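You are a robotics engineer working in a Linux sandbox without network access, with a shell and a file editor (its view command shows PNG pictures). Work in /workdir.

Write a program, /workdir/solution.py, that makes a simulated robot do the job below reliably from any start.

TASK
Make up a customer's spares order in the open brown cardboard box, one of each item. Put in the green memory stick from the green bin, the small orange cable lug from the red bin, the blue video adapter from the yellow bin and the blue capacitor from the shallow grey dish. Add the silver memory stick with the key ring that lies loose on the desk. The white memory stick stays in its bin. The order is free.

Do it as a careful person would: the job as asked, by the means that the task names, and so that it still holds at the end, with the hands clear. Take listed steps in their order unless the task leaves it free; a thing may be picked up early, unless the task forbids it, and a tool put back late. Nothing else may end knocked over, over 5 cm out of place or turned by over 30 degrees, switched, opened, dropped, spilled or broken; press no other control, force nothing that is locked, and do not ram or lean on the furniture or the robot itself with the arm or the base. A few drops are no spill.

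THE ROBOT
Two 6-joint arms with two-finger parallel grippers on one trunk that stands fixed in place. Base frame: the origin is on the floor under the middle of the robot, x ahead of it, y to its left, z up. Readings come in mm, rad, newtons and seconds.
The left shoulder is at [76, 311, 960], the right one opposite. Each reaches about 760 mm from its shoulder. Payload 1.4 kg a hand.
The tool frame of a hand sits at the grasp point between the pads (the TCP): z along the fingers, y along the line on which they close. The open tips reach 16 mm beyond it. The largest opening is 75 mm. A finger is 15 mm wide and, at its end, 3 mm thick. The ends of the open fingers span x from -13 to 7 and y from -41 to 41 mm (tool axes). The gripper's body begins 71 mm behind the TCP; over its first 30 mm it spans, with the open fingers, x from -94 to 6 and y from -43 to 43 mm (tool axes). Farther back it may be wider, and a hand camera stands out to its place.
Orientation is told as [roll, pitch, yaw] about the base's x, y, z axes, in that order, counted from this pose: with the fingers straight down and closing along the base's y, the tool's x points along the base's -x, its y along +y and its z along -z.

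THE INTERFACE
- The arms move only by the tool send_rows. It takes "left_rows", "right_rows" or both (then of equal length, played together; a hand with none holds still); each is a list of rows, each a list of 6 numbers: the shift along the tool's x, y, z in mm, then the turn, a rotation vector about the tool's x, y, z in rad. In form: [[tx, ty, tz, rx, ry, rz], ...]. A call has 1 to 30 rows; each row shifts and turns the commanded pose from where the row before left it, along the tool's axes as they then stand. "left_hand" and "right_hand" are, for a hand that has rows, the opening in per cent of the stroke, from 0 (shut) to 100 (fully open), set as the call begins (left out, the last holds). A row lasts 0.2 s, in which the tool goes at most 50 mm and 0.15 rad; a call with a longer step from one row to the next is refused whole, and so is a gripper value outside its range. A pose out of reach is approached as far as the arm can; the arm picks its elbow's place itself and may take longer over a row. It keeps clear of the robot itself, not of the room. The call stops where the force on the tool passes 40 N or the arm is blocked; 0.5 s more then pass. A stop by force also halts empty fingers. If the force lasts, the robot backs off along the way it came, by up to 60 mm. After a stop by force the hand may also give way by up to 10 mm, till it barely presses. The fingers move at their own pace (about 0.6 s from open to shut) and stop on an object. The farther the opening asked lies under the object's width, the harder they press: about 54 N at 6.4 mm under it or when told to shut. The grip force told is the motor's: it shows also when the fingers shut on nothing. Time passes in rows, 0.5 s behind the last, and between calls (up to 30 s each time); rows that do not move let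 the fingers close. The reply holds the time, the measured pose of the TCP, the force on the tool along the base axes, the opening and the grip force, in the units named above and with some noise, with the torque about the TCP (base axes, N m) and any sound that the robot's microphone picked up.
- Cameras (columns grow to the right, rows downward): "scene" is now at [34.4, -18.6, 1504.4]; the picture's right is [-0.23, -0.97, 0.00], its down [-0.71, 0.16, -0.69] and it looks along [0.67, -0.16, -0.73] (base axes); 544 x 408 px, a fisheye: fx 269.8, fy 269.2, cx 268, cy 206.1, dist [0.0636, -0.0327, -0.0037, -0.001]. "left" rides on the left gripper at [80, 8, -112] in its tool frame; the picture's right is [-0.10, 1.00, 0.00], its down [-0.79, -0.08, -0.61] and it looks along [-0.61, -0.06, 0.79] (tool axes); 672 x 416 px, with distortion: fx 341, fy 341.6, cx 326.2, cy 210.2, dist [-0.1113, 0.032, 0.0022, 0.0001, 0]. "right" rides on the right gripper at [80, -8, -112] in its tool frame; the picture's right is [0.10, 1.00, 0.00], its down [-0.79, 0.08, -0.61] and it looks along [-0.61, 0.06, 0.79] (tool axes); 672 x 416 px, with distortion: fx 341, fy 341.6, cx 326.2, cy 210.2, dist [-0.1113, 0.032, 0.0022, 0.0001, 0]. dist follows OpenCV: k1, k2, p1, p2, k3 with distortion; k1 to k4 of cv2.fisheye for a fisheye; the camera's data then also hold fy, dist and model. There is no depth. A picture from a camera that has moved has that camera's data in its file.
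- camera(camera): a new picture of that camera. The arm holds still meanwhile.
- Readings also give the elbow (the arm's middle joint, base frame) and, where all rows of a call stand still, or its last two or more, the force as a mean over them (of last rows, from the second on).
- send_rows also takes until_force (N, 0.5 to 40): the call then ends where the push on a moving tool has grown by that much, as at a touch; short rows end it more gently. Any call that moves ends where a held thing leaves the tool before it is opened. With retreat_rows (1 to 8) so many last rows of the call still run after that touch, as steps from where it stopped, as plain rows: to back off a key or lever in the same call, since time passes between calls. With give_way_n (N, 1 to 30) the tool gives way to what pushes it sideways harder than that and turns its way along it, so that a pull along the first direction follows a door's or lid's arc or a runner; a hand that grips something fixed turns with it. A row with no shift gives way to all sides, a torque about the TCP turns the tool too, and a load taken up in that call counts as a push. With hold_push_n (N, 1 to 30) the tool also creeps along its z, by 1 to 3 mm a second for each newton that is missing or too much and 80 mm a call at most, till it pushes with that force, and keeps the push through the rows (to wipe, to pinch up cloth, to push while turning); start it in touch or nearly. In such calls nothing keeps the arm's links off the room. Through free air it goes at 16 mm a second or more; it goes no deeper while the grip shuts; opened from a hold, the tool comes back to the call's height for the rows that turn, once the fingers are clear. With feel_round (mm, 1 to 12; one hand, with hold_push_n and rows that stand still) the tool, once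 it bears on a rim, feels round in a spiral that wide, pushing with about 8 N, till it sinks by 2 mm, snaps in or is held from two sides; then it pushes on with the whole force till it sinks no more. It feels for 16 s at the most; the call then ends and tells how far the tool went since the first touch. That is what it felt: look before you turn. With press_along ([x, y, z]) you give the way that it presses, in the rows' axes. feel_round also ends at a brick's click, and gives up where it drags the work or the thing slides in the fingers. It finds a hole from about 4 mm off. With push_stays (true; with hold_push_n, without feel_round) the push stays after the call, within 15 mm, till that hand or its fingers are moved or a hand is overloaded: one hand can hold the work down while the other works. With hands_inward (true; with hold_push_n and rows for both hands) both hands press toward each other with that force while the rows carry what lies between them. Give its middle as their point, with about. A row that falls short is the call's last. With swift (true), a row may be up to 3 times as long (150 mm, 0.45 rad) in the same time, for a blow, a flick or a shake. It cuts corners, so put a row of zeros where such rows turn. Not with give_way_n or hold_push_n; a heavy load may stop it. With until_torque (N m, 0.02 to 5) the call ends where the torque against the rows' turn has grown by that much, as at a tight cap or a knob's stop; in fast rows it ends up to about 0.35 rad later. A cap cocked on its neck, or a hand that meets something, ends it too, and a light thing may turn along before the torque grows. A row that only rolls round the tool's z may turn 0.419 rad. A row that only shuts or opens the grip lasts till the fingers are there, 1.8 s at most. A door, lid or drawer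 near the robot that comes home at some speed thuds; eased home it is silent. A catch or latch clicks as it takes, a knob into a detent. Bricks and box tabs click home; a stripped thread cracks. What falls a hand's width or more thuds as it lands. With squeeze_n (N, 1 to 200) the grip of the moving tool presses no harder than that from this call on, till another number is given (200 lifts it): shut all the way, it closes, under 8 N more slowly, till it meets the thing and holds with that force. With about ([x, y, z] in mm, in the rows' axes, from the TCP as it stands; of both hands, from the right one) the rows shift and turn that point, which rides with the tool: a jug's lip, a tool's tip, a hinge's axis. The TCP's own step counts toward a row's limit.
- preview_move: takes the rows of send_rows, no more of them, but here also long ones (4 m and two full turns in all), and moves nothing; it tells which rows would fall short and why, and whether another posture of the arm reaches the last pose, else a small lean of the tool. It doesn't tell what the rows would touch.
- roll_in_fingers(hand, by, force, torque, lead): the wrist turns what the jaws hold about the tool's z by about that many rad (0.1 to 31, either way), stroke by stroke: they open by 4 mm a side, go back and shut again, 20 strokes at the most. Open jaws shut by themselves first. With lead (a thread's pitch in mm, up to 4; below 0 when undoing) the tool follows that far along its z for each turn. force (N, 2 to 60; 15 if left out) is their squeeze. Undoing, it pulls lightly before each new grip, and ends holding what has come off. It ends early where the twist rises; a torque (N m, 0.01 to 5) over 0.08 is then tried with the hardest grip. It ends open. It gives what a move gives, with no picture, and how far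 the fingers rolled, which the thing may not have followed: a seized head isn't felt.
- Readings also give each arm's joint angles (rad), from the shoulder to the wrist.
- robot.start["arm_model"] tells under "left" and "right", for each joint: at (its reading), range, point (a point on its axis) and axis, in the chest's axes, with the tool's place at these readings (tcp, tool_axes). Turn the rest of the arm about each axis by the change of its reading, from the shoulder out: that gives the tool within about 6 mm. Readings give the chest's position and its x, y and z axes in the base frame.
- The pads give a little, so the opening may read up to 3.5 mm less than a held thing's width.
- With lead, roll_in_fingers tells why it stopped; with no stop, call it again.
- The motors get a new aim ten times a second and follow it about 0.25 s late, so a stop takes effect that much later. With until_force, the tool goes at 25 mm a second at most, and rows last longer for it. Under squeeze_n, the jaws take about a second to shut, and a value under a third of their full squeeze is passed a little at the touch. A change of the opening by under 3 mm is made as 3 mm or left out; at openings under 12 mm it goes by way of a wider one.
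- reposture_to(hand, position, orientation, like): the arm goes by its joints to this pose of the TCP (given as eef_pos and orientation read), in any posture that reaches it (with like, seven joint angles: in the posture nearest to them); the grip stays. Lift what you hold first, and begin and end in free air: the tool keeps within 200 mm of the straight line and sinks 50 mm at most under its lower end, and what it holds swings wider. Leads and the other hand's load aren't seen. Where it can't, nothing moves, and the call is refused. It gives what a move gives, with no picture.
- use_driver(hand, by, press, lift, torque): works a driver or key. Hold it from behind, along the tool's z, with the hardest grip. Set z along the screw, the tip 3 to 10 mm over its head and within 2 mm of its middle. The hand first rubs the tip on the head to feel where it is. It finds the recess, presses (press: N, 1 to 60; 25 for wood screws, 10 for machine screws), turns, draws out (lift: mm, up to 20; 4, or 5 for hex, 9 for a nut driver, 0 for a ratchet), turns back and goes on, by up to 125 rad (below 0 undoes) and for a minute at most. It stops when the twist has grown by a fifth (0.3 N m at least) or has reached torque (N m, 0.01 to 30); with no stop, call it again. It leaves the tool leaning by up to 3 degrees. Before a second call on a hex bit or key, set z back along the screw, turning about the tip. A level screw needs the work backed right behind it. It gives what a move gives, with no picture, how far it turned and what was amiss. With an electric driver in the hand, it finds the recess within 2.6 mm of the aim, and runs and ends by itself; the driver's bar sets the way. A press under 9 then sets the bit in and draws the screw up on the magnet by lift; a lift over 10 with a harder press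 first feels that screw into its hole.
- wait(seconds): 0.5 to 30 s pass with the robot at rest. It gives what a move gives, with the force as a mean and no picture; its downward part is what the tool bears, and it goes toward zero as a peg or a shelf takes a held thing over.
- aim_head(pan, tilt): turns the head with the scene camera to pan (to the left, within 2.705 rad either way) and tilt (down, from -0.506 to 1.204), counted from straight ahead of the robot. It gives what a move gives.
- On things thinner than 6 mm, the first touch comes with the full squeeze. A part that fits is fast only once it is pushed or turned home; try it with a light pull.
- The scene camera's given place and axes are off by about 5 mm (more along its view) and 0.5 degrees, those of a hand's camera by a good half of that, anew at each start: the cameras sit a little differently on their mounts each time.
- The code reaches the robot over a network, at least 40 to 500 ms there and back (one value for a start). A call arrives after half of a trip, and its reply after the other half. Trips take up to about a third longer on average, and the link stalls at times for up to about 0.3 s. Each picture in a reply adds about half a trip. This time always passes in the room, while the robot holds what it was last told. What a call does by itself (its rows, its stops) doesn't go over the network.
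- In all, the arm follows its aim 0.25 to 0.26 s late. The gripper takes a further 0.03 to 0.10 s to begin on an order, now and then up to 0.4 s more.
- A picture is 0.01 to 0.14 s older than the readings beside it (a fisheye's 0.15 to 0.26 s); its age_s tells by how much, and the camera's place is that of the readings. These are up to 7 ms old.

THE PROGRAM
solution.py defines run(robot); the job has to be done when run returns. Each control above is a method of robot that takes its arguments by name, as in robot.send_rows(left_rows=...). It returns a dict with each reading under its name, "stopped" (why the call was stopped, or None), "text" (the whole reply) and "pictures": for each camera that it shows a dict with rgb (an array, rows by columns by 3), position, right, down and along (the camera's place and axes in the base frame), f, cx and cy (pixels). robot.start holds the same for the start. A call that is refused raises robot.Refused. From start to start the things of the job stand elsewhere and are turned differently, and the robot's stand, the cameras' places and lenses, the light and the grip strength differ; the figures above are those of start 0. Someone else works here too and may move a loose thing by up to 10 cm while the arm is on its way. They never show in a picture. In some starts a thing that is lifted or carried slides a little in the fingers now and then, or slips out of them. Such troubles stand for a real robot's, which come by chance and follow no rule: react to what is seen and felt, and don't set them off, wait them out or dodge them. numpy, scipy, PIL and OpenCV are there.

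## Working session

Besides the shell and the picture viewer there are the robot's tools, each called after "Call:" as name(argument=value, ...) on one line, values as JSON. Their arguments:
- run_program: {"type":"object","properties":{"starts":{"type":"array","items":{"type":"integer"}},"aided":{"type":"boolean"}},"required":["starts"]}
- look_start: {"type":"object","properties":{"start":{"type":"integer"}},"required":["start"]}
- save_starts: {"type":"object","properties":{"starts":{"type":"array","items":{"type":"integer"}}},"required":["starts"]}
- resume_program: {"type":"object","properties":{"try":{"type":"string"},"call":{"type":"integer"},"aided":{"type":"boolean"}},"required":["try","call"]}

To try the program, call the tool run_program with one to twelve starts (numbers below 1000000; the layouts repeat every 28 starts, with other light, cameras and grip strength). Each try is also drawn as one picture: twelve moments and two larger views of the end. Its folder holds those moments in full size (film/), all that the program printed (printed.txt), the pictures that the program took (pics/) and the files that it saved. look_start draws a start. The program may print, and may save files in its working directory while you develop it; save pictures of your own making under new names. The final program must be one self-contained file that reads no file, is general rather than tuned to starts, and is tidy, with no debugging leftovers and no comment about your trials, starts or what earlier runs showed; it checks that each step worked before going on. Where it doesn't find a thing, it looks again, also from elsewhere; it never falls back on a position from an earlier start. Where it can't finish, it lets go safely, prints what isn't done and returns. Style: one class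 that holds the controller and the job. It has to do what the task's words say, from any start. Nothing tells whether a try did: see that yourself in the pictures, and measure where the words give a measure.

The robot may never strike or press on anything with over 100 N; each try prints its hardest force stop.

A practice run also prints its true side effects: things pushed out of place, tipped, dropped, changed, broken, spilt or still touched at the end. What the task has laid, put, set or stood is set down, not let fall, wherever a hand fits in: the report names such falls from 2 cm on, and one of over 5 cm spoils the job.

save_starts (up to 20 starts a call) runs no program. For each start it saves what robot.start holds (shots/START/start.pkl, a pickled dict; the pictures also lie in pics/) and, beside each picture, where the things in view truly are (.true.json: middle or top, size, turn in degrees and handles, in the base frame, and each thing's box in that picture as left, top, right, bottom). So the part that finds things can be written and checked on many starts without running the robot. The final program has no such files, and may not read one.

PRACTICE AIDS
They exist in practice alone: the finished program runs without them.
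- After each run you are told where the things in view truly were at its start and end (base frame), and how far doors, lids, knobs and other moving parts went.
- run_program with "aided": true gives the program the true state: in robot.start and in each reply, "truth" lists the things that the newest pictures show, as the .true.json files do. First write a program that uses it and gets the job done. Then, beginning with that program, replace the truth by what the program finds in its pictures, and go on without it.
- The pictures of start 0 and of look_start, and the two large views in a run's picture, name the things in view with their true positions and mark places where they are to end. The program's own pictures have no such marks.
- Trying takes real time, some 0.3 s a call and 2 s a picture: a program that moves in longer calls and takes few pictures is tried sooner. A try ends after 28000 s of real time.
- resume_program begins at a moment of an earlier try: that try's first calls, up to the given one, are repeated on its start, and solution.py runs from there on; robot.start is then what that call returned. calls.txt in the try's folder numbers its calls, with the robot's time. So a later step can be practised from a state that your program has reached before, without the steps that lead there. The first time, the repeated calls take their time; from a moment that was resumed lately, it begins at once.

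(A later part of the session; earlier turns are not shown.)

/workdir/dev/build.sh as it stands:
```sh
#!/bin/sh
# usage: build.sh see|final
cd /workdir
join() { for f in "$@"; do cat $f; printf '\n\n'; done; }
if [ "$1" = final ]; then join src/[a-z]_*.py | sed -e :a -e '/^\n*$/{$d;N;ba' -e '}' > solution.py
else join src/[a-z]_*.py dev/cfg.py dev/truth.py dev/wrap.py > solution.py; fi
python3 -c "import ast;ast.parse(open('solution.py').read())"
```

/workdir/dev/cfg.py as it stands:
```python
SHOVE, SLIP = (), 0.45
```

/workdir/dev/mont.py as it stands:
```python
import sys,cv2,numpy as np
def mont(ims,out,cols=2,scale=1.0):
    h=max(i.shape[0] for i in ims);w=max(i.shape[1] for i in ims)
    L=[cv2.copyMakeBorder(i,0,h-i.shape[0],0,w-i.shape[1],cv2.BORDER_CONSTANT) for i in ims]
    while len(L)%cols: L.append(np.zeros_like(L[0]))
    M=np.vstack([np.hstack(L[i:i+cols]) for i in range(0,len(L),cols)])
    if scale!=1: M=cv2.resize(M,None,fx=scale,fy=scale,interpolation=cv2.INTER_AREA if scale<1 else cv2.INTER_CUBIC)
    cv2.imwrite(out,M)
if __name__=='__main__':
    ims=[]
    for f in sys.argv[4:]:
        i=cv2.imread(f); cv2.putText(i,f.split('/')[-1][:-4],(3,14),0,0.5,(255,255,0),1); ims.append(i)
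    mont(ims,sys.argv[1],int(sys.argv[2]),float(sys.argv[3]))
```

Call:
run_program(starts=[60,64,73,79], aided=true)

```text
start 60: the program ran to its end; ended at 1308 s after 679 calls; force stops 0; side effects: new capacitor was dropped, not set down; keyring stick was dropped, not set down; capacitor was let fall 11 cm into its place; keyring memory stick was let fall 8 cm into its place; picture: runs/019_start60/film.png
truly, at the start (base frame, mm): memory stick middle [440.0, 227.0, 768.0], turned -180.0 degrees; shipping box middle [470.0, 30.0, 795.0], turned -180.0 degrees; video adapter middle [430.0, -137.0, 771.0], turned -180.0 degrees; keyring memory stick middle [627.0, -183.0, 763.0], turned -105.0 degrees; untested bin middle [430.0, -140.0, 780.0], turned -180.0 degrees; parts dish middle [430.0, -255.0, 766.0], turned -180.0 degrees; memory stick middle [440.0, 307.0, 768.0], turned 180.0 degrees; passed bin middle [440.0, 240.0, 785.0], turned -180.0 degrees
truly, at the end (base frame, mm): memory stick middle [417.0, 72.0, 768.0], turned 28.0 degrees; shipping box middle [470.0, 30.0, 795.0], turned -180.0 degrees; cable lug middle [516.0, 72.0, 769.0], turned 177.0 degrees; video adapter middle [453.0, -7.0, 771.0], turned 157.0 degrees; capacitor middle [442.0, -39.0, 772.0], turned -119.0 degrees; keyring memory stick middle [564.0, -142.0, 780.0], turned -112.0 degrees; memory stick middle [440.0, 307.0, 768.0], turned -180.0 degrees; parts dish middle [430.0, -255.0, 766.0], turned -180.0 degrees; passed bin middle [440.0, 240.0, 785.0], turned -180.0 degrees; untested bin middle [430.0, -140.0, 780.0], turned 180.0 degrees
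truly, parts that move: aluminium laptop power button slides from 0 (shut) to 2 (open) mm: -0 at the start, -0 to -0 on the way, -0 at the end; aluminium laptop lid turns from 0 (shut) to 112 (open) degrees: 118.3 at the start, 118.3 to 118.3 on the way, 118.3 at the end
16 the key stick isn't where it was
35 the key stick dragged
53 DROP key stick
56 slipped
79 the fingers missed the key stick
101 the fingers missed the key stick
125 the fingers missed the key stick
149 the fingers missed the key stick
173 the fingers missed the key stick
197 the fingers missed the key stick
242 DROP capacitor
245 slipped
316 the capacitor wasn't found
solution.py:1442: RuntimeWarning: invalid value encountered in arccos
  return m and (m['position'], 'tilt %.0f' % np.degrees(np.arccos(-m['axes'][2, 2])), {k: round(float(np.degrees(v) if k == 'skew' else v), 1) for k, v in m.items() if k in ('skew', 'gap', 'score', 'room')}, (m['stroke'][-1][0], 'tip z %.0f' % (m['position'] + m['axes'] @ [0, 0, TIP])[2]) if 'stroke' in m else '')
333 DROP green stick
336 slipped
430 the fingers missed the key stick
450 the fingers missed the key stick
469 the fingers missed the key stick
487 the fingers missed the key stick
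508 the fingers missed the key stick
527 the fingers missed the key stick
550 the fingers missed the key stick
572 the fingers missed the key stick
595 the fingers missed the key stick
674 the capacitor wasn't found
Not in the box: key stick, capacitor (at last the capacitor wasn't found).
calls 679 time 1308 cpu 312

start 64: the program ran to its end; ended at 606 s after 351 calls; force stops 0; side effects: none; picture: runs/019_start64/film.png
truly, at the start (base frame, mm): memory stick middle [390.0, 277.0, 768.0], turned 180.0 degrees; shipping box middle [420.0, 80.0, 795.0], turned 180.0 degrees; video adapter middle [380.0, -87.0, 771.0], turned 180.0 degrees; capacitor middle [380.0, -205.0, 776.0], turned 180.0 degrees; keyring memory stick middle [606.0, -30.0, 763.0], turned 177.0 degrees; untested bin middle [380.0, -90.0, 780.0], turned 180.0 degrees; passed bin middle [390.0, 290.0, 785.0], turned 180.0 degrees; parts dish middle [380.0, -205.0, 766.0], turned 180.0 degrees; memory stick middle [390.0, 357.0, 768.0], turned 180.0 degrees; failed bin middle [570.0, 300.0, 785.0], turned 180.0 degrees
truly, at the end (base frame, mm): memory stick middle [371.0, 136.0, 768.0], turned -147.0 degrees; shipping box middle [422.0, 91.0, 795.0], turned 177.0 degrees; cable lug middle [486.0, 124.0, 769.0], turned 83.0 degrees; video adapter middle [446.0, -85.0, 771.0], turned 169.0 degrees; keyring memory stick middle [469.0, 88.0, 767.0], turned 179.0 degrees; memory stick middle [392.0, 359.0, 768.0], turned 179.0 degrees; passed bin middle [391.0, 292.0, 785.0], turned 179.0 degrees; parts dish middle [380.0, -205.0, 766.0], turned 180.0 degrees; failed bin middle [570.0, 300.0, 785.0], turned 180.0 degrees; aluminium laptop middle [550.0, -630.0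, 770.0], turned -90.0 degrees; aluminium laptop power button middle [653.0, -476.0, 781.0], slid to -0.0 (shut 0.0, open 2.0)
truly, parts that move: aluminium laptop power button slides from 0 (shut) to 2 (open) mm: -0 at the start, -0 to -0 on the way, -0 at the end
64 the adapter isn't where it was
82 DROP adapter
85 slipped
115 the fingers missed the adapter
140 the fingers missed the adapter
147 a container isn't where it was
159 the adapter isn't where it was
171 the adapter isn't where it was
180 the adapter isn't where it was
185 the adapter isn't where it was
solution.py:1442: RuntimeWarning: invalid value encountered in arccos
  return m and (m['position'], 'tilt %.0f' % np.degrees(np.arccos(-m['axes'][2, 2])), {k: round(float(np.degrees(v) if k == 'skew' else v), 1) for k, v in m.items() if k in ('skew', 'gap', 'score', 'room')}, (m['stroke'][-1][0], 'tip z %.0f' % (m['position'] + m['axes'] @ [0, 0, TIP])[2]) if 'stroke' in m else '')
280 the adapter isn't where it was
284 the adapter isn't where it was
288 the adapter isn't where it was
295 the adapter isn't where it was
315 the fingers missed the adapter
326 the adapter isn't where it was
334 the adapter isn't where it was
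339 the adapter isn't where it was
346 the adapter isn't where it was
Not in the box: adapter (at last the adapter isn't where it was).
calls 351 time 606 cpu 134

start 73: the program ran to its end; ended at 819 s after 368 calls; force stops 0; side effects: stick was dropped, not set down; lug was dropped, not set down; memory stick was let fall 10 cm into its place; cable lug was let fall 10 cm into its place; picture: runs/019_start73/film.png
truly, at the start (base frame, mm): memory stick middle [390.0, 327.0, 768.0], turned -180.0 degrees; shipping box middle [420.0, 130.0, 795.0], turned -180.0 degrees; video adapter middle [380.0, -37.0, 771.0], turned -180.0 degrees; capacitor middle [380.0, -155.0, 776.0], turned -180.0 degrees; keyring memory stick middle [597.0, -133.0, 763.0], turned 34.0 degrees; parts dish middle [380.0, -155.0, 766.0], turned -180.0 degrees; untested bin middle [380.0, -40.0, 780.0], turned -180.0 degrees; aluminium laptop power button middle [653.0, -426.0, 781.0], slid to -0.0 (shut 0.0, open 2.0); passed bin middle [390.0, 340.0, 785.0], turned -180.0 degrees; aluminium laptop middle [550.0, -580.0, 770.0], turned -90.0 degrees; memory stick middle [390.0, 407.0, 768.0], turned 180.0 degrees; failed bin middle [570.0, 350.0, 785.0], turned 180.0 degrees; aluminium laptop lid middle [745.0, -580.0, 903.0], turned to 118.3 degrees (shut 0.0, open 112.0)
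truly, at the end (base frame, mm): memory stick middle [385.0, 285.0, 773.0], turned -21.0 degrees; shipping box middle [420.0, 130.0, 795.0], turned 180.0 degrees; cable lug middle [472.0, 201.0, 769.0], turned -155.0 degrees; video adapter middle [405.0, 108.0, 771.0], turned 150.0 degrees; keyring memory stick middle [464.0, 92.0, 767.0], turned -76.0 degrees; memory stick middle [390.0, 407.0, 768.0], turned 180.0 degrees; passed bin middle [390.0, 340.0, 785.0], turned 180.0 degrees; aluminium laptop middle [550.0, -580.0, 770.0], turned -90.0 degrees; failed bin middle [570.0, 350.0, 785.0], turned -180.0 degrees; parts dish middle [380.0, -155.0, 766.0], turned 180.0 degrees; aluminium laptop power button middle [653.0, -426.0, 781.0], slid to -0.0 (shut 0.0, open 2.0)
truly, parts that move: aluminium laptop power button slides from 0 (shut) to 2 (open) mm: -0 at the start, -0 to -0 on the way, -0 at the end; aluminium laptop lid turns from 0 (shut) to 112 (open) degrees: 118.3 at the start, 118.3 to 118.3 on the way, 118.3 at the end
29 DROP key stick
32 slipped
55 a container isn't where it was
76 a container isn't where it was
191 DROP green stick
194 slipped
214 a container isn't where it was
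275 the green stick wasn't found
294 DROP lug
297 slipped
362 the green stick wasn't found
Not in the box: green stick (at last the green stick wasn't found).
calls 368 time 819 cpu 194

start 79: the program ran to its end; ended at 1143 s after 468 calls; force stops 0; side effects: lug was dropped, not set down; new capacitor was dropped, not set down; cable lug was let fall 9 cm into its place; capacitor was let fall 11 cm into its place; picture: runs/019_start79/film.png
truly, at the start (base frame, mm): memory stick middle [440.0, 277.0, 768.0], turned -180.0 degrees; shipping box middle [470.0, 80.0, 795.0], turned -180.0 degrees; video adapter middle [430.0, -87.0, 771.0], turned -180.0 degrees; keyring memory stick middle [687.0, -15.0, 763.0], turned 106.0 degrees; untested bin middle [430.0, -90.0, 780.0], turned -180.0 degrees; parts dish middle [430.0, -205.0, 766.0], turned -180.0 degrees; memory stick middle [440.0, 357.0, 768.0], turned 180.0 degrees; passed bin middle [440.0, 290.0, 785.0], turned -180.0 degrees
truly, at the end (base frame, mm): memory stick middle [413.0, 124.0, 768.0], turned -127.0 degrees; shipping box middle [470.0, 80.0, 795.0], turned 180.0 degrees; video adapter middle [403.0, 25.0, 773.0], turned -149.0 degrees; keyring memory stick middle [486.0, 62.0, 768.0], turned -80.0 degrees; memory stick middle [440.0, 357.0, 768.0], turned -180.0 degrees; passed bin middle [440.0, 290.0, 785.0], turned -180.0 degrees; parts dish middle [430.0, -205.0, 766.0], turned 180.0 degrees; failed bin middle [620.0, 300.0, 785.0], turned -180.0 degrees
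truly, parts that move: aluminium laptop power button slides from 0 (shut) to 2 (open) mm: -0 at the start, -0 to -0 on the way, -0 at the end; aluminium laptop lid turns from 0 (shut) to 112 (open) degrees: 118.3 at the start, 118.3 to 118.3 on the way, 118.3 at the end
26 the key stick dragged
43 DROP key stick
46 slipped
97 DROP adapter
100 slipped
146 DROP capacitor
149 slipped
216 the capacitor wasn't found
233 DROP green stick
236 slipped
242 the green stick isn't where it was
248 the green stick isn't where it was
257 the green stick isn't where it was
303 DROP lug
306 slipped
355 the lug wasn't found
420 the capacitor wasn't found
467 the lug wasn't found
Not in the box: capacitor, lug (at last the lug wasn't found).
calls 468 time 1143 cpu 297
```

```bash
cd /workdir; echo "SHOVE, SLIP = (), 0" > dev/cfg.py; sed -i "s/np.arccos(-m\['axes'\]\[2, 2\])/np.arccos(min(1, -m['axes'][2, 2]))/" dev/wrap.py; sh dev/build.sh see
```

```text
(no output)
```

Call:
run_program(starts=[1002,1003,1004,1005,1006,1007,1008,1009,1010,1011])

```text
start 1002: the program ran to its end; ended at 281 s after 183 calls; force stops 0; side effects: none; picture: runs/020_start1002/film.png
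truly, at the start (base frame, mm): memory stick middle [440.0, 227.0, 768.0], turned 180.0 degrees; shipping box middle [470.0, 30.0, 795.0], turned 180.0 degrees; cable lug middle [620.0, 220.0, 769.0], turned -178.0 degrees; video adapter middle [430.0, -137.0, 771.0], turned 180.0 degrees; capacitor middle [430.0, -255.0, 776.0], turned 180.0 degrees; keyring memory stick middle [665.0, -227.0, 763.0], turned -88.0 degrees; untested bin middle [430.0, -140.0, 780.0], turned 180.0 degrees; parts dish middle [430.0, -255.0, 766.0], turned 180.0 degrees; memory stick middle [440.0, 307.0, 768.0], turned 180.0 degrees; passed bin middle [440.0, 240.0, 785.0], turned 180.0 degrees
truly, at the end (base frame, mm): memory stick middle [438.0, 86.0, 768.0], turned 81.0 degrees; shipping box middle [469.0, 31.0, 795.0], turned 180.0 degrees; cable lug middle [519.0, 73.0, 769.0], turned 91.0 degrees; video adapter middle [428.0, 4.0, 771.0], turned 139.0 degrees; capacitor middle [390.0, 36.0, 776.0], turned 171.0 degrees; keyring memory stick middle [510.0, -6.0, 767.0], turned -87.0 degrees; memory stick middle [440.0, 307.0, 768.0], turned 180.0 degrees; parts dish middle [430.0, -255.0, 766.0], turned 180.0 degrees; passed bin middle [440.0, 240.0, 785.0], turned 180.0 degrees; untested bin middle [430.0, -140.0, 780.0], turned 180.0 degrees
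truly, parts that move: aluminium laptop power button slides from 0 (shut) to 2 (open) mm: -0 at the start, -0 to -0 on the way, -0 at the end
110 the green stick isn't where it was
The order is complete.
calls 183 time 281 cpu 54

start 1003: the program ran to its end; ended at 349 s after 187 calls; force stops 0; side effects: none; picture: runs/020_start1003/film.png
truly, at the start (base frame, mm): memory stick middle [440.0, 277.0, 768.0], turned 180.0 degrees; shipping box middle [470.0, 80.0, 795.0], turned 180.0 degrees; video adapter middle [430.0, -87.0, 771.0], turned 180.0 degrees; keyring memory stick middle [687.0, -15.0, 763.0], turned 106.0 degrees; untested bin middle [430.0, -90.0, 780.0], turned 180.0 degrees; memory stick middle [440.0, 357.0, 768.0], turned 180.0 degrees; parts dish middle [430.0, -205.0, 766.0], turned 180.0 degrees; passed bin middle [440.0, 290.0, 785.0], turned 180.0 degrees
truly, at the end (base frame, mm): memory stick middle [414.0, 115.0, 768.0], turned -146.0 degrees; shipping box middle [467.0, 78.0, 795.0], turned -180.0 degrees; cable lug middle [485.0, 105.0, 769.0], turned 164.0 degrees; video adapter middle [437.0, 39.0, 771.0], turned 161.0 degrees; capacitor middle [390.0, 51.0, 776.0], turned 160.0 degrees; keyring memory stick middle [512.0, 97.0, 767.0], turned 160.0 degrees; memory stick middle [441.0, 357.0, 768.0], turned -180.0 degrees; passed bin middle [442.0, 290.0, 785.0], turned -180.0 degrees; parts dish middle [430.0, -205.0, 766.0], turned 180.0 degrees; failed bin middle [620.0, 299.0, 785.0], turned 180.0 degrees
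truly, parts that move: aluminium laptop power button slides from 0 (shut) to 2 (open) mm: -0 at the start, -0 to -0 on the way, -0 at the end
26 the key stick dragged
The order is complete.
calls 187 time 349 cpu 45

start 1004: the program ran to its end; ended at 322 s after 188 calls; force stops 0; side effects: none; picture: runs/020_start1004/film.png
truly, at the start (base frame, mm): memory stick middle [390.0, 277.0, 768.0], turned -180.0 degrees; shipping box middle [420.0, 80.0, 795.0], turned -180.0 degrees; cable lug middle [570.0, 270.0, 769.0], turned -178.0 degrees; video adapter middle [380.0, -87.0, 771.0], turned -180.0 degrees; capacitor middle [380.0, -205.0, 776.0], turned -180.0 degrees; keyring memory stick middle [704.0, -92.0, 763.0], turned 84.0 degrees; untested bin middle [380.0, -90.0, 780.0], turned -180.0 degrees; parts dish middle [380.0, -205.0, 766.0], turned -180.0 degrees; memory stick middle [390.0, 357.0, 768.0], turned 180.0 degrees; passed bin middle [390.0, 290.0, 785.0], turned -180.0 degrees; failed bin middle [570.0, 300.0, 785.0], turned 180.0 degrees
truly, at the end (base frame, mm): memory stick middle [366.0, 117.0, 768.0], turned -149.0 degrees; shipping box middle [418.0, 79.0, 795.0], turned -180.0 degrees; cable lug middle [426.0, 105.0, 769.0], turned -169.0 degrees; video adapter middle [402.0, 41.0, 771.0], turned 165.0 degrees; capacitor middle [353.0, 39.0, 776.0], turned -65.0 degrees; keyring memory stick middle [466.0, 86.0, 767.0], turned -179.0 degrees; memory stick middle [390.0, 357.0, 768.0], turned -180.0 degrees; passed bin middle [390.0, 290.0, 785.0], turned -180.0 degrees; parts dish middle [380.0, -205.0, 766.0], turned 180.0 degrees; failed bin middle [570.0, 300.0, 785.0], turned -180.0 degrees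; aluminium laptop middle [550.0, -630.0, 770.0], turned -90.0 degrees; untested bin middle [380.0, -90.0, 780.0], turned -180.0 degrees
truly, parts that move: aluminium laptop power button slides from 0 (shut) to 2 (open) mm: -0 at the start, -0 to -0 on the way, -0 at the end
87 the capacitor isn't where it was
The order is complete.
calls 188 time 322 cpu 52

start 1005: the program ran to its end; ended at 274 s after 174 calls; force stops 0; side effects: none; picture: runs/020_start1005/film.png
truly, at the start (base frame, mm): memory stick middle [440.0, 327.0, 768.0], turned 180.0 degrees; shipping box middle [470.0, 130.0, 795.0], turned 180.0 degrees; cable lug middle [620.0, 320.0, 769.0], turned -178.0 degrees; video adapter middle [430.0, -37.0, 771.0], turned 180.0 degrees; keyring memory stick middle [629.0, -81.0, 763.0], turned 49.0 degrees; untested bin middle [430.0, -40.0, 780.0], turned 180.0 degrees; parts dish middle [430.0, -155.0, 766.0], turned 180.0 degrees; memory stick middle [440.0, 407.0, 768.0], turned 180.0 degrees; passed bin middle [440.0, 340.0, 785.0], turned 180.0 degrees
truly, at the end (base frame, mm): memory stick middle [475.0, 171.0, 768.0], turned 43.0 degrees; shipping box middle [469.0, 129.0, 795.0], turned -180.0 degrees; cable lug middle [536.0, 167.0, 769.0], turned 104.0 degrees; video adapter middle [424.0, 143.0, 771.0], turned 112.0 degrees; capacitor middle [393.0, 89.0, 776.0], turned 156.0 degrees; keyring memory stick middle [490.0, 109.0, 767.0], turned 84.0 degrees; memory stick middle [440.0, 407.0, 768.0], turned 180.0 degrees; passed bin middle [440.0, 340.0, 785.0], turned 180.0 degrees; parts dish middle [430.0, -155.0, 766.0], turned 180.0 degrees; aluminium laptop middle [600.0, -580.0, 770.0],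 turned -90.0 degrees; failed bin middle [621.0, 350.0, 785.0], turned 180.0 degrees
truly, parts that move: aluminium laptop power button slides from 0 (shut) to 2 (open) mm: -0 at the start, -0 to -0 on the way, -0 at the end
The order is complete.
calls 174 time 274 cpu 44

start 1006: the program ran to its end; ended at 305 s after 168 calls; force stops 0; side effects: none; picture: runs/020_start1006/film.png
truly, at the start (base frame, mm): memory stick middle [440.0, 327.0, 768.0], turned 180.0 degrees; shipping box middle [470.0, 130.0, 795.0], turned 180.0 degrees; cable lug middle [620.0, 320.0, 769.0], turned -178.0 degrees; video adapter middle [430.0, -37.0, 771.0], turned 180.0 degrees; capacitor middle [430.0, -155.0, 776.0], turned 180.0 degrees; keyring memory stick middle [638.0, -59.0, 763.0], turned -100.0 degrees; passed bin middle [440.0, 340.0, 785.0], turned 180.0 degrees; untested bin middle [430.0, -40.0, 780.0], turned 180.0 degrees; parts dish middle [430.0, -155.0, 766.0], turned 180.0 degrees; memory stick middle [440.0, 407.0, 768.0], turned 180.0 degrees; failed bin middle [620.0, 350.0, 785.0], turned 180.0 degrees
truly, at the end (base frame, mm): memory stick middle [418.0, 170.0, 768.0], turned 41.0 degrees; shipping box middle [470.0, 130.0, 795.0], turned 180.0 degrees; cable lug middle [516.0, 160.0, 769.0], turned -155.0 degrees; video adapter middle [445.0, 104.0, 771.0], turned 147.0 degrees; capacitor middle [395.0, 89.0, 776.0], turned 152.0 degrees; keyring memory stick middle [517.0, 90.0, 767.0], turned -78.0 degrees; memory stick middle [440.0, 407.0, 768.0], turned -180.0 degrees; passed bin middle [441.0, 340.0, 785.0], turned -180.0 degrees; parts dish middle [430.0, -155.0, 766.0], turned 180.0 degrees; failed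 bin middle [620.0, 350.0, 785.0], turned 180.0 degrees; aluminium laptop middle [600.0, -580.0, 770.0], turned -90.0 degrees
truly, parts that move: aluminium laptop power button slides from 0 (shut) to 2 (open) mm: -0 at the start, -0 to -0 on the way, -0 at the end
The order is complete.
calls 168 time 305 cpu 41

start 1007: the program ran to its end; ended at 337 s after 212 calls; force stops 0; side effects: none; picture: runs/020_start1007/film.png
truly, at the start (base frame, mm): memory stick middle [440.0, 227.0, 768.0], turned -180.0 degrees; shipping box middle [470.0, 30.0, 795.0], turned -180.0 degrees; cable lug middle [620.0, 220.0, 769.0], turned -178.0 degrees; video adapter middle [430.0, -137.0, 771.0], turned -180.0 degrees; capacitor middle [430.0, -255.0, 776.0], turned -180.0 degrees; keyring memory stick middle [660.0, -70.0, 763.0], turned 58.0 degrees; passed bin middle [440.0, 240.0, 785.0], turned -180.0 degrees; untested bin middle [430.0, -140.0, 780.0], turned -180.0 degrees; memory stick middle [440.0, 307.0, 768.0], turned 180.0 degrees; parts dish middle [430.0, -255.0, 766.0], turned -180.0 degrees; failed bin middle [620.0, 250.0, 785.0], turned 180.0 degrees
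truly, at the end (base frame, mm): memory stick middle [416.0, 70.0, 768.0], turned -152.0 degrees; shipping box middle [470.0, 30.0, 795.0], turned -180.0 degrees; cable lug middle [478.0, 57.0, 769.0], turned 157.0 degrees; video adapter middle [455.0, -8.0, 771.0], turned -95.0 degrees; capacitor middle [407.0, 3.0, 776.0], turned -171.0 degrees; keyring memory stick middle [510.0, 44.0, 767.0], turned 172.0 degrees; memory stick middle [440.0, 307.0, 768.0], turned -180.0 degrees; parts dish middle [430.0, -255.0, 766.0], turned 180.0 degrees; passed bin middle [440.0, 240.0, 785.0], turned -180.0 degrees; untested bin middle [430.0, -140.0, 780.0], turned -180.0 degrees
truly, parts that move: aluminium laptop power button slides from 0 (shut) to 2 (open) mm: -0 at the start, -0 to -0 on the way, -0 at the end
15 the key stick isn't where it was
33 the key stick dragged
70 the adapter isn't where it was
The order is complete.
calls 212 time 337 cpu 58

start 1008: the program ran to its end; ended at 337 s after 186 calls; force stops 0; side effects: none; picture: runs/020_start1008/film.png
truly, at the start (base frame, mm): memory stick middle [490.0, 277.0, 768.0], turned 180.0 degrees; shipping box middle [520.0, 80.0, 795.0], turned 180.0 degrees; video adapter middle [480.0, -87.0, 771.0], turned 180.0 degrees; capacitor middle [480.0, -205.0, 776.0], turned 180.0 degrees; keyring memory stick middle [626.0, -259.0, 763.0], turned -77.0 degrees; untested bin middle [480.0, -90.0, 780.0], turned 180.0 degrees; parts dish middle [480.0, -205.0, 766.0], turned 180.0 degrees; memory stick middle [490.0, 357.0, 768.0], turned 180.0 degrees; passed bin middle [490.0, 290.0, 785.0], turned 180.0 degrees
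truly, at the end (base frame, mm): memory stick middle [467.0, 123.0, 768.0], turned -143.0 degrees; shipping box middle [520.0, 80.0, 795.0], turned 180.0 degrees; cable lug middle [567.0, 124.0, 769.0], turned 108.0 degrees; video adapter middle [489.0, 64.0, 771.0], turned 101.0 degrees; capacitor middle [443.0, 39.0, 776.0], turned 158.0 degrees; keyring memory stick middle [571.0, 43.0, 767.0], turned -86.0 degrees; memory stick middle [490.0, 357.0, 768.0], turned 180.0 degrees; passed bin middle [490.0, 290.0, 785.0], turned 180.0 degrees; parts dish middle [480.0, -205.0, 766.0], turned 180.0 degrees
truly, parts that move: aluminium laptop power button slides from 0 (shut) to 2 (open) mm: -0 at the start, -0 to -0 on the way, -0 at the end; aluminium laptop lid turns from 0 (shut) to 112 (open) degrees: 118.3 at the start, 118.3 to 118.3 on the way, 118.3 at the end
61 the adapter isn't where it was
The order is complete.
calls 186 time 337 cpu 49

start 1009: the program ran to its end; ended at 341 s after 199 calls; force stops 0; side effects: none; picture: runs/020_start1009/film.png
truly, at the start (base frame, mm): memory stick middle [440.0, 277.0, 768.0], turned 180.0 degrees; shipping box middle [470.0, 80.0, 795.0], turned 180.0 degrees; cable lug middle [620.0, 270.0, 769.0], turned -178.0 degrees; video adapter middle [430.0, -87.0, 771.0], turned 180.0 degrees; capacitor middle [430.0, -205.0, 776.0], turned 180.0 degrees; keyring memory stick middle [708.0, -145.0, 763.0], turned 24.0 degrees; untested bin middle [430.0, -90.0, 780.0], turned 180.0 degrees; parts dish middle [430.0, -205.0, 766.0], turned 180.0 degrees; memory stick middle [440.0, 357.0, 768.0], turned 180.0 degrees; passed bin middle [440.0, 290.0, 785.0], turned 180.0 degrees
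truly, at the end (base frame, mm): memory stick middle [405.0, 132.0, 768.0], turned -165.0 degrees; shipping box middle [470.0, 80.0, 795.0], turned 180.0 degrees; cable lug middle [542.0, 85.0, 769.0], turned 161.0 degrees; video adapter middle [422.0, 90.0, 771.0], turned 107.0 degrees; capacitor middle [391.0, 43.0, 776.0], turned 160.0 degrees; keyring memory stick middle [472.0, 80.0, 767.0], turned 122.0 degrees; memory stick middle [440.0, 357.0, 768.0], turned -180.0 degrees; passed bin middle [440.0, 290.0, 785.0], turned -180.0 degrees; parts dish middle [430.0, -205.0, 766.0], turned 180.0 degrees; failed bin middle [621.0, 299.0, 785.0], turned -180.0 degrees
truly, parts that move: aluminium laptop power button slides from 0 (shut) to 2 (open) mm: -0 at the start, -0 to -0 on the way, -0 at the end
18 the key stick isn't where it was
34 the key stick dragged
The order is complete.
calls 199 time 340 cpu 52

start 1010: the program ran to its end; ended at 316 s after 194 calls; force stops 0; side effects: none; picture: runs/020_start1010/film.png
truly, at the start (base frame, mm): memory stick middle [390.0, 327.0, 768.0], turned 180.0 degrees; shipping box middle [420.0, 130.0, 795.0], turned 180.0 degrees; cable lug middle [570.0, 320.0, 769.0], turned -178.0 degrees; video adapter middle [380.0, -37.0, 771.0], turned 180.0 degrees; capacitor middle [380.0, -155.0, 776.0], turned 180.0 degrees; keyring memory stick middle [661.0, -57.0, 763.0], turned -137.0 degrees; untested bin middle [380.0, -40.0, 780.0], turned 180.0 degrees; parts dish middle [380.0, -155.0, 766.0], turned 180.0 degrees; memory stick middle [390.0, 407.0, 768.0], turned 180.0 degrees; passed bin middle [390.0, 340.0, 785.0], turned 180.0 degrees; failed bin middle [570.0, 350.0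, 785.0], turned 180.0 degrees
truly, at the end (base frame, mm): memory stick middle [367.0, 169.0, 768.0], turned 37.0 degrees; shipping box middle [420.0, 130.0, 795.0], turned -180.0 degrees; cable lug middle [461.0, 168.0, 769.0], turned 94.0 degrees; video adapter middle [392.0, 106.0, 771.0], turned 131.0 degrees; capacitor middle [343.0, 88.0, 776.0], turned 156.0 degrees; keyring memory stick middle [464.0, 104.0, 767.0], turned -74.0 degrees; memory stick middle [390.0, 407.0, 768.0], turned 180.0 degrees; passed bin middle [390.0, 340.0, 785.0], turned 180.0 degrees; failed bin middle [570.0, 350.0, 785.0], turned 180.0 degrees; aluminium laptop middle [550.0, -580.0, 770.0], turned -90.0 degrees; parts dish middle [380.0, -155.0, 766.0], turned 180.0 degrees
truly, parts that move: aluminium laptop power button slides from 0 (shut) to 2 (open) mm: -0 at the start, -0 to -0 on the way, -0 at the end; aluminium laptop lid turns from 0 (shut) to 112 (open) degrees: 118.3 at the start, 118.3 to 118.3 on the way, 118.3 at the end
27 the key stick dragged
The order is complete.
calls 194 time 316 cpu 53

start 1011: the program ran to its end; ended at 388 s after 181 calls; force stops 0; side effects: none; picture: runs/020_start1011/film.png
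truly, at the start (base frame, mm): memory stick middle [440.0, 327.0, 768.0], turned 180.0 degrees; shipping box middle [470.0, 130.0, 795.0], turned 180.0 degrees; cable lug middle [620.0, 320.0, 769.0], turned -178.0 degrees; video adapter middle [430.0, -37.0, 771.0], turned 180.0 degrees; capacitor middle [430.0, -155.0, 776.0], turned 180.0 degrees; keyring memory stick middle [584.0, -191.0, 763.0], turned -58.0 degrees; untested bin middle [430.0, -40.0, 780.0], turned 180.0 degrees; parts dish middle [430.0, -155.0, 766.0], turned 180.0 degrees; memory stick middle [440.0, 407.0, 768.0], turned 180.0 degrees; passed bin middle [440.0, 340.0, 785.0], turned 180.0 degrees
truly, at the end (base frame, mm): memory stick middle [427.0, 167.0, 768.0], turned 41.0 degrees; shipping box middle [470.0, 131.0, 795.0], turned -180.0 degrees; cable lug middle [520.0, 174.0, 769.0], turned 100.0 degrees; video adapter middle [430.0, 106.0, 771.0], turned 168.0 degrees; capacitor middle [392.0, 128.0, 776.0], turned -98.0 degrees; keyring memory stick middle [515.0, 104.0, 767.0], turned -78.0 degrees; memory stick middle [440.0, 407.0, 768.0], turned 180.0 degrees; passed bin middle [440.0, 340.0, 785.0], turned 180.0 degrees; parts dish middle [430.0, -155.0, 766.0], turned 180.0 degrees; failed bin middle [620.0, 350.0, 785.0], turned 180.0 degrees; aluminium laptop middle [600.0, -580.0, 770.0], turned -90.0 degrees
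truly, parts that move: aluminium laptop power button slides from 0 (shut) to 2 (open) mm: -0 at the start, -0 to -0 on the way, -0 at the end
The order is complete.
calls 181 time 388 cpu 46
```

```bash
cd /workdir; cp -r src dev/src_020; sh dev/build.sh final; cp solution.py dev/solution_020.py; awk '$1>=85 && $1<=190' runs/019_start64/notes.txt | grep -v " r0 \| go \|retake" | cut -c1-190
```

```text
85 t145 SETBACK slipped
87 t147 fit right 146 0.84 [-0.2  0.  -0.4] [ 0.  -0.   0.2] tips [-1.5  0.  -1.5] {}
89 t149 fit right 129 0.88 [ 0.3 -0.5  0.9] [-0.  -0.2 -0. ] tips [-1.5  0.  -1.5] {}
93 t154    touch [3.7 2.  0.4] lag [1.8 3.3 8.5] [-3.0, -1.6, 3.6]
95 t157    gap 50.8 50.7
99 t162 fit right 137 0.77 [ 0.3  0.4 -1.9] [ 0.2 -0.  -0.2] tips [-1.5  0.  -1.5] {}
99 t162 spot adapter r150 L0.89 [449.7 -80.2 764. ] 270 yellow   err [ 4.4 -2.7  0. ] -1
99 t162 plan adapter right (array([449.7, -82.8, 780.6]), 'tilt 7', {'room': 14.3, 'score': 35.6, 'skew': 0.0, 'gap': 46.0}, '')
103 t173 fit right 112 0.82 [-0.3 -2.6 -1. ] [-0.4 -0.  -0.3] tips [-1.5  0.  -1.5] {}
103 t173 spot adapter r15 L1.08 [452.3 -79.6 764. ] 90 yellow   err [-1.7 -3.   0. ] -1
106 t177 fit right 112 0.84 [ 0.3 -0.   0.4] [-0.1  0.  -0.1] tips [-1.5  0.  -1.5] {}
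106 t177 spot adapter r15 L1.10 [451.8 -80.7 764. ] 90 yellow   err [-2.  -3.9  0. ] -1
109 t180 fit right 103 0.81 [-0.1 -0.7  0.3] [ 0. -0. -0.] tips [-1.5  0.  -1.5] {}
109 t180 spot adapter r15 L1.11 [452.3 -81.2 764. ] 90 yellow   err [-1.4 -4.5  0. ] -1
111 t183    touch [2.3 0.8 0.1] lag [ 5.9  3.2 10.9] [0.6, 0.6, 4.4]
113 t190    gap 0 21.8
115 t192    gap 46.0 45.6
115 t192 SETBACK the fingers missed the adapter
119 t198 fit right 146 0.82 [ 0.7  2.1 -0. ] [ 0.3 -0.1  0.1] tips [-1.5  0.  -1.5] {}
119 t198 spot adapter r150 L1.12 [451.3 -78.8 764. ] 90 yellow   err [-5.1 -0.8  0. ] 0
119 t198 plan adapter left (array([454.3, -69.4, 781. ]), 'tilt 25', {'room': 5.0, 'score': 15.5, 'skew': 0.0, 'gap': 34.0}, '')
124 t211 fit left 87 0.66 [1.7 0.  0.9] [0. 0. 0.] tips [-1.5 -2.   0. ] {'box': (22, 43), 'dish': (14, 31)}
124 t211 spot adapter r15 L1.02 [455.3 -81.3 764. ] 76 yellow   err [-0.5 -3.5  0. ] -13
128 t215 fit left 49 0.58 [-0.5  2.1 -1.7] [-0.3  0.  -0. ] tips [-1.5 -2.   0. ] {}
128 t215 spot adapter r15 L0.01 [452.3 -94.4 764. ] 201 yellow   err [ -3.3 -16.7   0. ] -69
128 t215 spot adapter r130 L0.01 [460.3 -98.4 764. ] 337 yellow   err [  4.7 -20.7   0. ] 66
133 t221 fit left 55 0.73 [-0.2 -0.   0.4] [ 0. -0.  0.] tips [-1.5 -2.   0.5] {}
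133 t221 spot adapter r15 L0.00 [457.4 -99.4 764. ] 323 yellow   err [  1.7 -21.6   0. ] 53
133 t221 spot adapter r130 L0.00 [457.3 -99.9 764. ] 321 yellow   err [  1.7 -22.1   0. ] 50
136 t226    touch [ 3.6 -0.5 -0.9] lag [12.2 -0.5 21.3] [0.5, 1.1, 4.4]
138 t234    gap 0 21.8
140 t236    gap 34.0 33.7
140 t236 SETBACK the fingers missed the adapter
147 t250 fit right 98 0.54 [ 0.6  0.  -0. ] [-0.2  0.  -0. ] tips [-1.5  0.  -1.5] {'yellow': (8, 65), 'dish': (11, 20)}
147 t250 SETBACK a container isn't where it was
151 t256 spot key stick r330 L0.39 [ 679.6 -444.3  760. ] 132 None -1  err [ 199.7 -508.9   -4. ] 44
151 t256 survey {'box': array([421.8, 102.2,  -0.1]), 'green': array([389.6, 305. ,  -0. ]), 'red': array([575.6, 317.2,  -0. ]), 'yellow': array([381.1, -59.8,  -0.2]), 'dish': array([ 378.
153 t260 fit right 163 0.90 [-0.2  1.9  0. ] [ 0.1 -0.1  0. ] tips [-1.5  0.  -1.5] {}
153 t260 spot adapter r150 L1.06 [446.9 -78.8 764. ] 261 yellow   err [-0.3 -2.8  0. ] 0
153 t260 plan adapter right (array([446.5, -81.3, 780.6]), 'tilt 7', {'room': 12.0, 'score': 33.7, 'skew': 0.0, 'gap': 46.0}, '')
155 t266 fit right 112 0.90 [ 0.1 -0.3 -0.3] [-0.3  0.  -0.4] tips [-1.5  0.  -1.5] {}
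155 t266 spot adapter r15 L1.04 [446.5 -77.2 764. ] 71 yellow   err [-0.8 -1.3  0. ] -8
159 t271 fit right 109 0.88 [-0.6  0.7  0.8] [-0.1 -0.1  0.1] tips [-1.5  0.  -1.5] {}
159 t271 spot adapter r15 L1.05 [446.5 -79.3 764. ] 90 yellow   err [-0.8 -3.1  0. ] 9
159 t271 spot adapter r130 L1.05 [446.6 -78.7 764. ] 270 yellow   err [-0.7 -2.5  0. ] 9
159 t271 SETBACK the adapter isn't where it was
162 t276 fit right 165 0.91 [-0.6 -0.3 -0. ] [ 0.3 -0.1  0.3] tips [-1.5  0.  -1.5] {}
162 t276 spot adapter r150 L1.05 [446.6 -77.3 764. ] 90 yellow   err [-0.8 -1.   0. ] 9
162 t276 plan adapter right (array([446.6, -84.9, 780.6]), 'tilt 7', {'room': 10.9, 'score': 31.4, 'skew': 0.0, 'gap': 46.0}, '')
164 t282 fit right 114 0.86 [ 0.9  0.2 -0.9] [-0.1 -0.1 -0.2] tips [-1.5  0.  -1.5] {}
164 t282 spot adapter r15 L0.95 [448.2 -78.7 764. ] 267 yellow   err [ 1.  -2.4  0. ] 6
167 t285 fit right 98 0.82 [-0.1  0.8  0.8] [-0.2  0.   0.1] tips [-1.5  0.  -1.5] {}
167 t285 spot adapter r15 L1.07 [448.7 -79.3 764. ] 80 yellow   err [ 1.5 -2.9  0. ] 0
171 t290 fit right 81 0.80 [-1.1 -0.6  0.1] [-0.  -0.1 -0. ] tips [-1.5  0.  -1.5] {'box': (6, 20)}
171 t290 spot adapter r15 L1.08 [448.7 -80.3 764. ] 244 yellow   err [ 1.1 -3.8  0. ] -16
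171 t290 spot adapter r130 L1.08 [448.8 -80.3 764. ] 244 yellow   err [ 1.2 -3.8  0. ] -16
171 t290 SETBACK the adapter isn't where it was
175 t296 fit right 166 0.91 [ 0.6 -1.5 -0.5] [ 0.2 -0.2 -0. ] tips [-1.5  0.  -1.5] {}
175 t296 spot adapter r150 L1.05 [447.4 -78.9 764. ] 79 yellow   err [-0.2 -2.7  0. ] -1
175 t296 plan adapter right (array([446.9, -81.5, 780.6]), 'tilt 7', {'room': 11.8, 'score': 33.5, 'skew': 0.0, 'gap': 46.0}, '')
177 t303 fit right 113 0.88 [-0.8 -0.  -0.5] [-0.1 -0.  -0.2] tips [-1.5  0.  -1.5] {}
177 t303 spot adapter r15 L1.04 [447.9 -77.3 764. ] 251 yellow   err [ 0.1 -1.2  0. ] -8
180 t306 fit right 116 0.90 [0.5 0.5 1.2] [-0.2  0.1  0.1] tips [-1.5  0.  -1.5] {}
180 t306 spot adapter r15 L1.04 [447.2 -77.8 764. ] 268 yellow   err [-0.5 -1.6  0. ] 7
180 t306 spot adapter r130 L1.04 [447.3 -77.4 764. ] 269 yellow   err [-0.4 -1.2  0. ] 9
180 t306 SETBACK the adapter isn't where it was
183 t311 fit right 164 0.92 [-0.3 -0.4 -0.9] [ 0.1 -0.1  0.1] tips [-1.5  0.  -1.5] {}
183 t311 spot adapter r150 L1.06 [447.3 -79.  764. ] 260 yellow   err [-0.5 -2.8  0. ] 0
183 t311 plan adapter right (array([446.9, -81.5, 780.6]), 'tilt 7', {'room': 11.9, 'score': 33.6, 'skew': 0.0, 'gap': 46.0}, '')
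185 t317 fit right 112 0.88 [ 0.1 -0.2  0.4] [ 0.   0.  -0.2] tips [-1.5  0.  -1.5] {}
185 t317 spot adapter r15 L1.04 [448.5 -78.  764. ] 244 yellow   err [ 0.6 -1.9  0. ] -16
185 t317 spot adapter r130 L1.03 [446.3 -77.  764. ] 79 yellow   err [-1.5 -0.9  0. ] -1
185 t317 SETBACK the adapter isn't where it was
187 t321 fit right 181 0.96 [-0.4  0.7  0.9] [ 0.1 -0.1  0.4] tips [-1.5  0.  -1.5] {}
187 t321 spot capacitor r150 L1.33 [ 379.  -199.5  764. ] 226 dish   err [-0.5 -0.1  0. ] 46
187 t321 plan capacitor right (array([ 376.8, -200.1,  788. ]), 'tilt nan', {'room': 25.0, 'score': 39.4, 'skew': -0.0, 'gap': 44.0}, '')
189 t326 fit right 181 0.98 [0.4 0.2 0.2] [ 0.1 -0.1 -0.1] tips [-1.5  0.  -1.5] {}
189 t326 spot capacitor r15 L1.38 [ 379. -199.  764.] 147 dish   err [-0.4  0.4  0. ] -31
```

```bash
cd /workdir; awk '$1>=58 && $1<=85' runs/019_start64/notes.txt | grep -v " r0 \| go \|retake\| fit " | cut -c1-190; python3 dev/moves.py runs/018_* runs/019_* runs/016_* 2>&1 | cut -c1-170 | tail -30
```

```text
58 t105 spot adapter r15 L1.11 [380.7 -83.9 764. ] 89 yellow   err [-1.  -0.6  0. ] -1
61 t108 spot adapter r15 L1.15 [380.7 -85.9 764. ] 90 yellow   err [-0.8 -2.8  0. ] 0
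64 t111 spot adapter r15 none
64 t111 spot adapter r130 L1.13 [441.6 -79.1 764. ] 268 yellow   err [-0.9 -1.8  0. ] -1
64 t111 SETBACK the adapter isn't where it was
68 t118 spot adapter r150 L1.13 [441.6 -77.7 764. ] 90 yellow   err [-0.8 -0.4  0. ] 0
68 t118 plan adapter right (array([436.3, -81.7, 780.5]), 'tilt 35', {'room': 6.9, 'score': 14.6, 'skew': 0.0, 'gap': 58.0}, '')
70 t123 spot adapter r15 L1.16 [441.6 -78.8 764. ] 90 yellow   err [-0.8 -1.6  0. ] 0
72 t126 spot adapter r15 L1.14 [442.1 -81.8 764. ] 267 yellow   err [-0.3 -4.5  0. ] -1
74 t128 spot adapter r15 L0.96 [443.7 -78.3 764. ] 275 yellow   err [ 1.7 -1.9  0. ] 6
76 t131    touch [ 2.7  1.4 -0.3] lag [ 2.   2.6 10.8] [-4.0, -1.3, 4.8]
78 t135    gap 0 38.8
81 t138 plan release (array([390.9,  64.9, 781.3]), 'tilt 35', {'score': 19.5}, '')
82 t141 DROP adapter [380.9 -33.2 889.2]
85 t145 SETBACK slipped
018_start59 64 adapter [ 44. -31.   0.] turn -1 yellow wall gap 7
018_start59 bins moved {'shipping box': 2}
018_start65 bins moved {'shipping box': 43, 'passed bin': 4, 'untested bin': 22}
018_start70 49 adapter [-44.  27.   0.] turn 0 yellow wall gap 5
018_start70 bins moved {}
018_start74 129 white stick [-34. -17.   0.] turn 1 green wall gap 16
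018_start74 130 white stick [-20.  -2.   0.] turn 0 green wall gap 17
018_start74 bins moved {'shipping box': 3, 'passed bin': 56}
019_start60 15 key stick [89. 46.  0.] turn -2 None [ 752. -134.  760.]
019_start60 32 key stick [ -38. -132.    0.] turn 0 None [ 716. -266.  760.]
019_start60 33 key stick [-27. -10.   0.] turn 8 None [ 689. -276.  760.]
019_start60 bins moved {}
019_start64 62 adapter [61.  6.  0.] turn 0 yellow wall gap 6
019_start64 bins moved {'shipping box': 11, 'passed bin': 2, 'untested bin': 20}
019_start73 bins moved {}
019_start79 bins moved {'untested bin': 3}
016_start30 bins moved {}
016_start38 bins moved {}
016_start48 bins moved {}
016_start49 106 capacitor [ 22. -21.   0.] turn 0 dish wall gap 11
016_start49 bins moved {}
016_start54 54 adapter [44. 26.  0.] turn 0 yellow wall gap 6
016_start54 bins moved {'untested bin': 7}
016_start55 17 adapter [-25.  16.   0.] turn 0 yellow wall gap 16
016_start55 bins moved {}
```

```bash
cd /workdir; cat dev/mk.py dev/t22.py dev/truth.py; ls -la view/*.pkl
```

```text
exec(open('dev/data.py').read())
S=[]
for run in sys.argv[2:]:
    for s in samples(run):
        s['view']['rgb']=np.uint8(np.round(s['view']['rgb']*255)); S.append(s)
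pickle.dump(S,open(sys.argv[1],'wb')); print(len(S))
exec(open('dev/data.py').read())
from mont import mont
import time
np.set_printoptions(precision=1,suppress=True,linewidth=200)
name=sys.argv[1]; S=load_set(*(sys.argv[2:] or ['view/set1.pkl'])); ims=[]; rows=[]; t0=time.time()
rng=np.random.default_rng(0)
for s in S:
    t=s['things'].get(name)
    if s['hand']=='scene' or not t or t['at'][2]>768 or not in_view(s,name): continue
    d=t['at']-s['view']['eye']
    if np.linalg.norm(d)>340: continue
    near=t['at']+np.r_[rng.uniform(-30,30,2),0]
    f=find_thing(s['view'],name,near,100,s['bins'])
    fake=find_thing(s['view'],name,near,100,s['bins'],[dict(t,size=(t['size'][0]+24,t['size'][1]+24,0))])
    e=f['at']-t['at'] if f else np.full(3,99.); a=np.degrees(wrapped(f['angle']-t['angle'],np.pi))*is_oblong(t) if f else 99
    own=turn(-t['angle'])@e; L=f['likeness'] if f else 0; Lf=fake['likeness'] if fake else 0
    home=bin_at(s['bins'],t['at'])
    flip=f and name=='key stick' and (abs(wrapped(f['angle']-t['angle']))>1 or f['cord side']!=-1)
    rows.append((L,Lf,own[0],own[1],a,home==THINGS[name][0]))
    bad=L<0.7 or np.linalg.norm(e)>6 or abs(a)>8 or flip or f['size']!=t['size']
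    if 1:
        for g in [f]*int(bad)+([fake] if Lf>0.5 else []):
            c=g['at'] if g is fake and g else t['at']
            im,hid=top_view(s['view'],c,t['at'][2]+t['size'][2],half=50,cell=0.5); im=np.uint8(im[...,::-1]*255*np.where(hid>0,.6,1)[...,None]).copy()
            if g:
                for p in footprint(g): cv2.circle(im,tuple(np.int32((p[:2]-c[:2]+50)*2)),1,(255,0,255),-1)
            cv2.putText(im,f"{s['run'][1:].replace('start','')}:{s['call']} {'FAKE ' if g is fake else ''}{g['likeness'] if g else 0:.2f}",(2,12),0,0.4,(255,255,0),1); ims.append(im)
R=np.array(rows); print(name,len(R),'%.2fs each'%((time.time()-t0)/len(R)/2))
for k in (1,0):
    r=R[R[:,5]==k]
    if not len(r): continue
    g=r[r[:,0]>.5]
    print('home' if k else 'else',len(r),'L pct',np.round(np.percentile(r[:,0],[0,10,50,90]),2).tolist(),'fake',np.round(np.percentile(r[:,1],[50,90,100]),2).tolist(),'bias',np.median(g[:,2:5],0),'p90',np.percentile(np.abs(g[:,2:5]),90,axis=0) if len(g) else '')
if ims: mont(ims[:35],f"view/{name[0]}.png",7)
TRUE_NAMES = {'box':'shipping box','green':'passed bin','red':'failed bin','yellow':'untested bin','dish':'parts dish'}
def merge_truth(known, truth):
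    for t in truth:
        if t['name'] == 'shipping box' and 'white home' not in known: known['white home'] = {'name': 'home', 'centre': np.array(t['centre'][:2]) + [-30, 277]}
    sticks = [t for t in truth if t['name'] == 'memory stick']
    for t in truth:
        if 'yaw' in t and t['name'] != 'memory stick': known[t['name']] = t
    if 'white home' in known:
        home = known['white']['centre'][:2] if 'white' in known else known['white home']['centre']
        sticks.sort(key=lambda t: np.linalg.norm(np.array(t['centre'][:2]) - home))
        if len(sticks) == 2: known['white'], known['green'] = sticks
        elif sticks: known['white' if np.linalg.norm(np.array(sticks[0]['centre'][:2]) - home) < 15 else 'green'] = sticks[0]
    return known
def true_things(truth):
    known = truth if isinstance(truth, dict) else merge_truth({}, truth)
    out={}
    for name,key,a,off in (('key stick','keyring memory stick',90,(34,12)),('adapter','video adapter',90,(0,0)),('capacitor','capacitor',0,(0,0)),('lug','cable lug',0,(0,0)),('green stick','green',-90,(0,0)),('white stick','white',-90,(0,0))):
        if key in known:
            t=known[key]; angle=np.radians(t['yaw']+a)
            at=np.array([t['centre'][0],t['centre'][1],t['foot_top_z'][0]],float)+turn(angle)@[off[0],off[1],0]
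            out[name]={'name':name,'at':at,'angle':angle,'size':THINGS[name][1],'cord side':-1}
    return out
-rw-r--r-- 1 agent agent    410714 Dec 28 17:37 view/fits.pkl
-rw-r--r-- 1 agent agent  46976253 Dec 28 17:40 view/groups.pkl
-rw-r--r-- 1 agent agent 251118602 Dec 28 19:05 view/set1.pkl
-rw-r--r-- 1 agent agent 719739851 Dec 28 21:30 view/set2.pkl
```

```bash
cd /workdir; cat dev/data.py; df -h /workdir | tail -1; du -sh runs
```

```text
import sys,pickle,glob,os
exec(''.join(open(f).read() for f in sorted(glob.glob('src/[a-e]*.py'))+['dev/truth.py']))
def to_mine(thing,bins,known):
    B=[t for t in known.values() if t['name'] in [TRUE_NAMES[k] for k in bins]]
    t=min(B,key=lambda t:np.linalg.norm(np.array(t['centre'])-thing['at']))
    k=[k for k,v in TRUE_NAMES.items() if v==t['name']][0]; a=wrapped(np.radians(t['yaw']),np.pi)
    return dict(thing,at=from_bin(bins[k],into_bin([*t['centre'][:2],a],thing['at'])),angle=thing['angle']-a+bins[k][2])
def samples(run):
    """yields dict(view,bins,things(truth),hand,call,gap,mount,fresh names)"""
    L=pickle.load(open(f'runs/{run}/log.pkl','rb')); known={}; n=0; pic=None
    start=L[0][2]; gaps={h:75 for h in HANDS}; mounts={}; tints={h:[] for h in HANDS}
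    for h in HANDS:
        axes=Rotation.from_euler('xyz',start[h+'_orientation']).as_matrix()@DOWNWARD; p=np.array(start[h+'_eef_pos'])
        mounts[h]=carried(make_view(start['pictures'][h]),-axes.T@p,axes.T)
    for e in L[1:]:
        if e[0]!='note':
            n+=1; r=e[2]
            for h in HANDS: gaps[h]=r.get(h+'_finger_gap',gaps[h])
            if 'truth' in r: merge_truth(known,r['truth'])
            if e[0]=='camera':
                cam=e[1]['camera']; pic=r['pictures'][cam]; fresh=r.get('truth',[])
                if cam=='scene':
                    v=head_view(pic); b=find_bins(v)
                    if known: yield dict(view=v,bins=b,things={k:to_mine(t,b,known) for k,t in true_things(known).items()},hand='scene',call=n,run=run,gap=0,fresh=fresh)
        elif e[1]=='fit':
            hand,fit,bins,tips=e[2]
            v=make_view(pic); v.update({k:fit['view'][k] for k in('eye','axes')})
            v['hidden']=gripper_mask(carried(dict(mounts[hand],rgb=v['rgb']),-tips[hand],np.eye(3)),gaps[hand])
            b=fit['bins']; t=np.median(v['rgb'][v['hidden']>0],0)+1e-3; tints[hand].append(t/t[1]); v=balanced(v,tints[hand],GRIPPER_TINT)
            yield dict(view=v,bins=b,things={k:to_mine(t,b,known) for k,t in true_things(known).items()} if known else {},hand=hand,call=n,run=run,gap=gaps[hand],fresh=fresh,count=fit['count'])
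def top_view(view,at,z,half=45,cell=0.5):
    g=level_grid([at[0],at[1],z],(half,half),cell); px=project(view,g).astype(np.float32)
    im=cv2.remap(view['rgb'],px[...,0],px[...,1],cv2.INTER_LINEAR); hid=sample(view['hidden'],px,0,1)
    return im,hid
def in_view(s,name):
    t=s['things'].get(name)
    if not t: return False
    v=s['view']; p=t['at']+t['size'][2]*UP
    if (p-v['eye'])@v['axes'][:,2]<0.5*np.linalg.norm(p-v['eye']): return False
    return sample(v['hidden'],project(v,p[None]),0,1)[0]==0 and not behind_bins(v['eye'],p[None],s['bins'])[0]
def load_set(*files):
    for f in files:
        for s in pickle.load(open(f,'rb')):
            yield dict(s,view=dict(s['view'],rgb=np.float32(s['view']['rgb'])/255))
/dev/vda        252G  6.4G   75G   8% /
4.0G	runs
```

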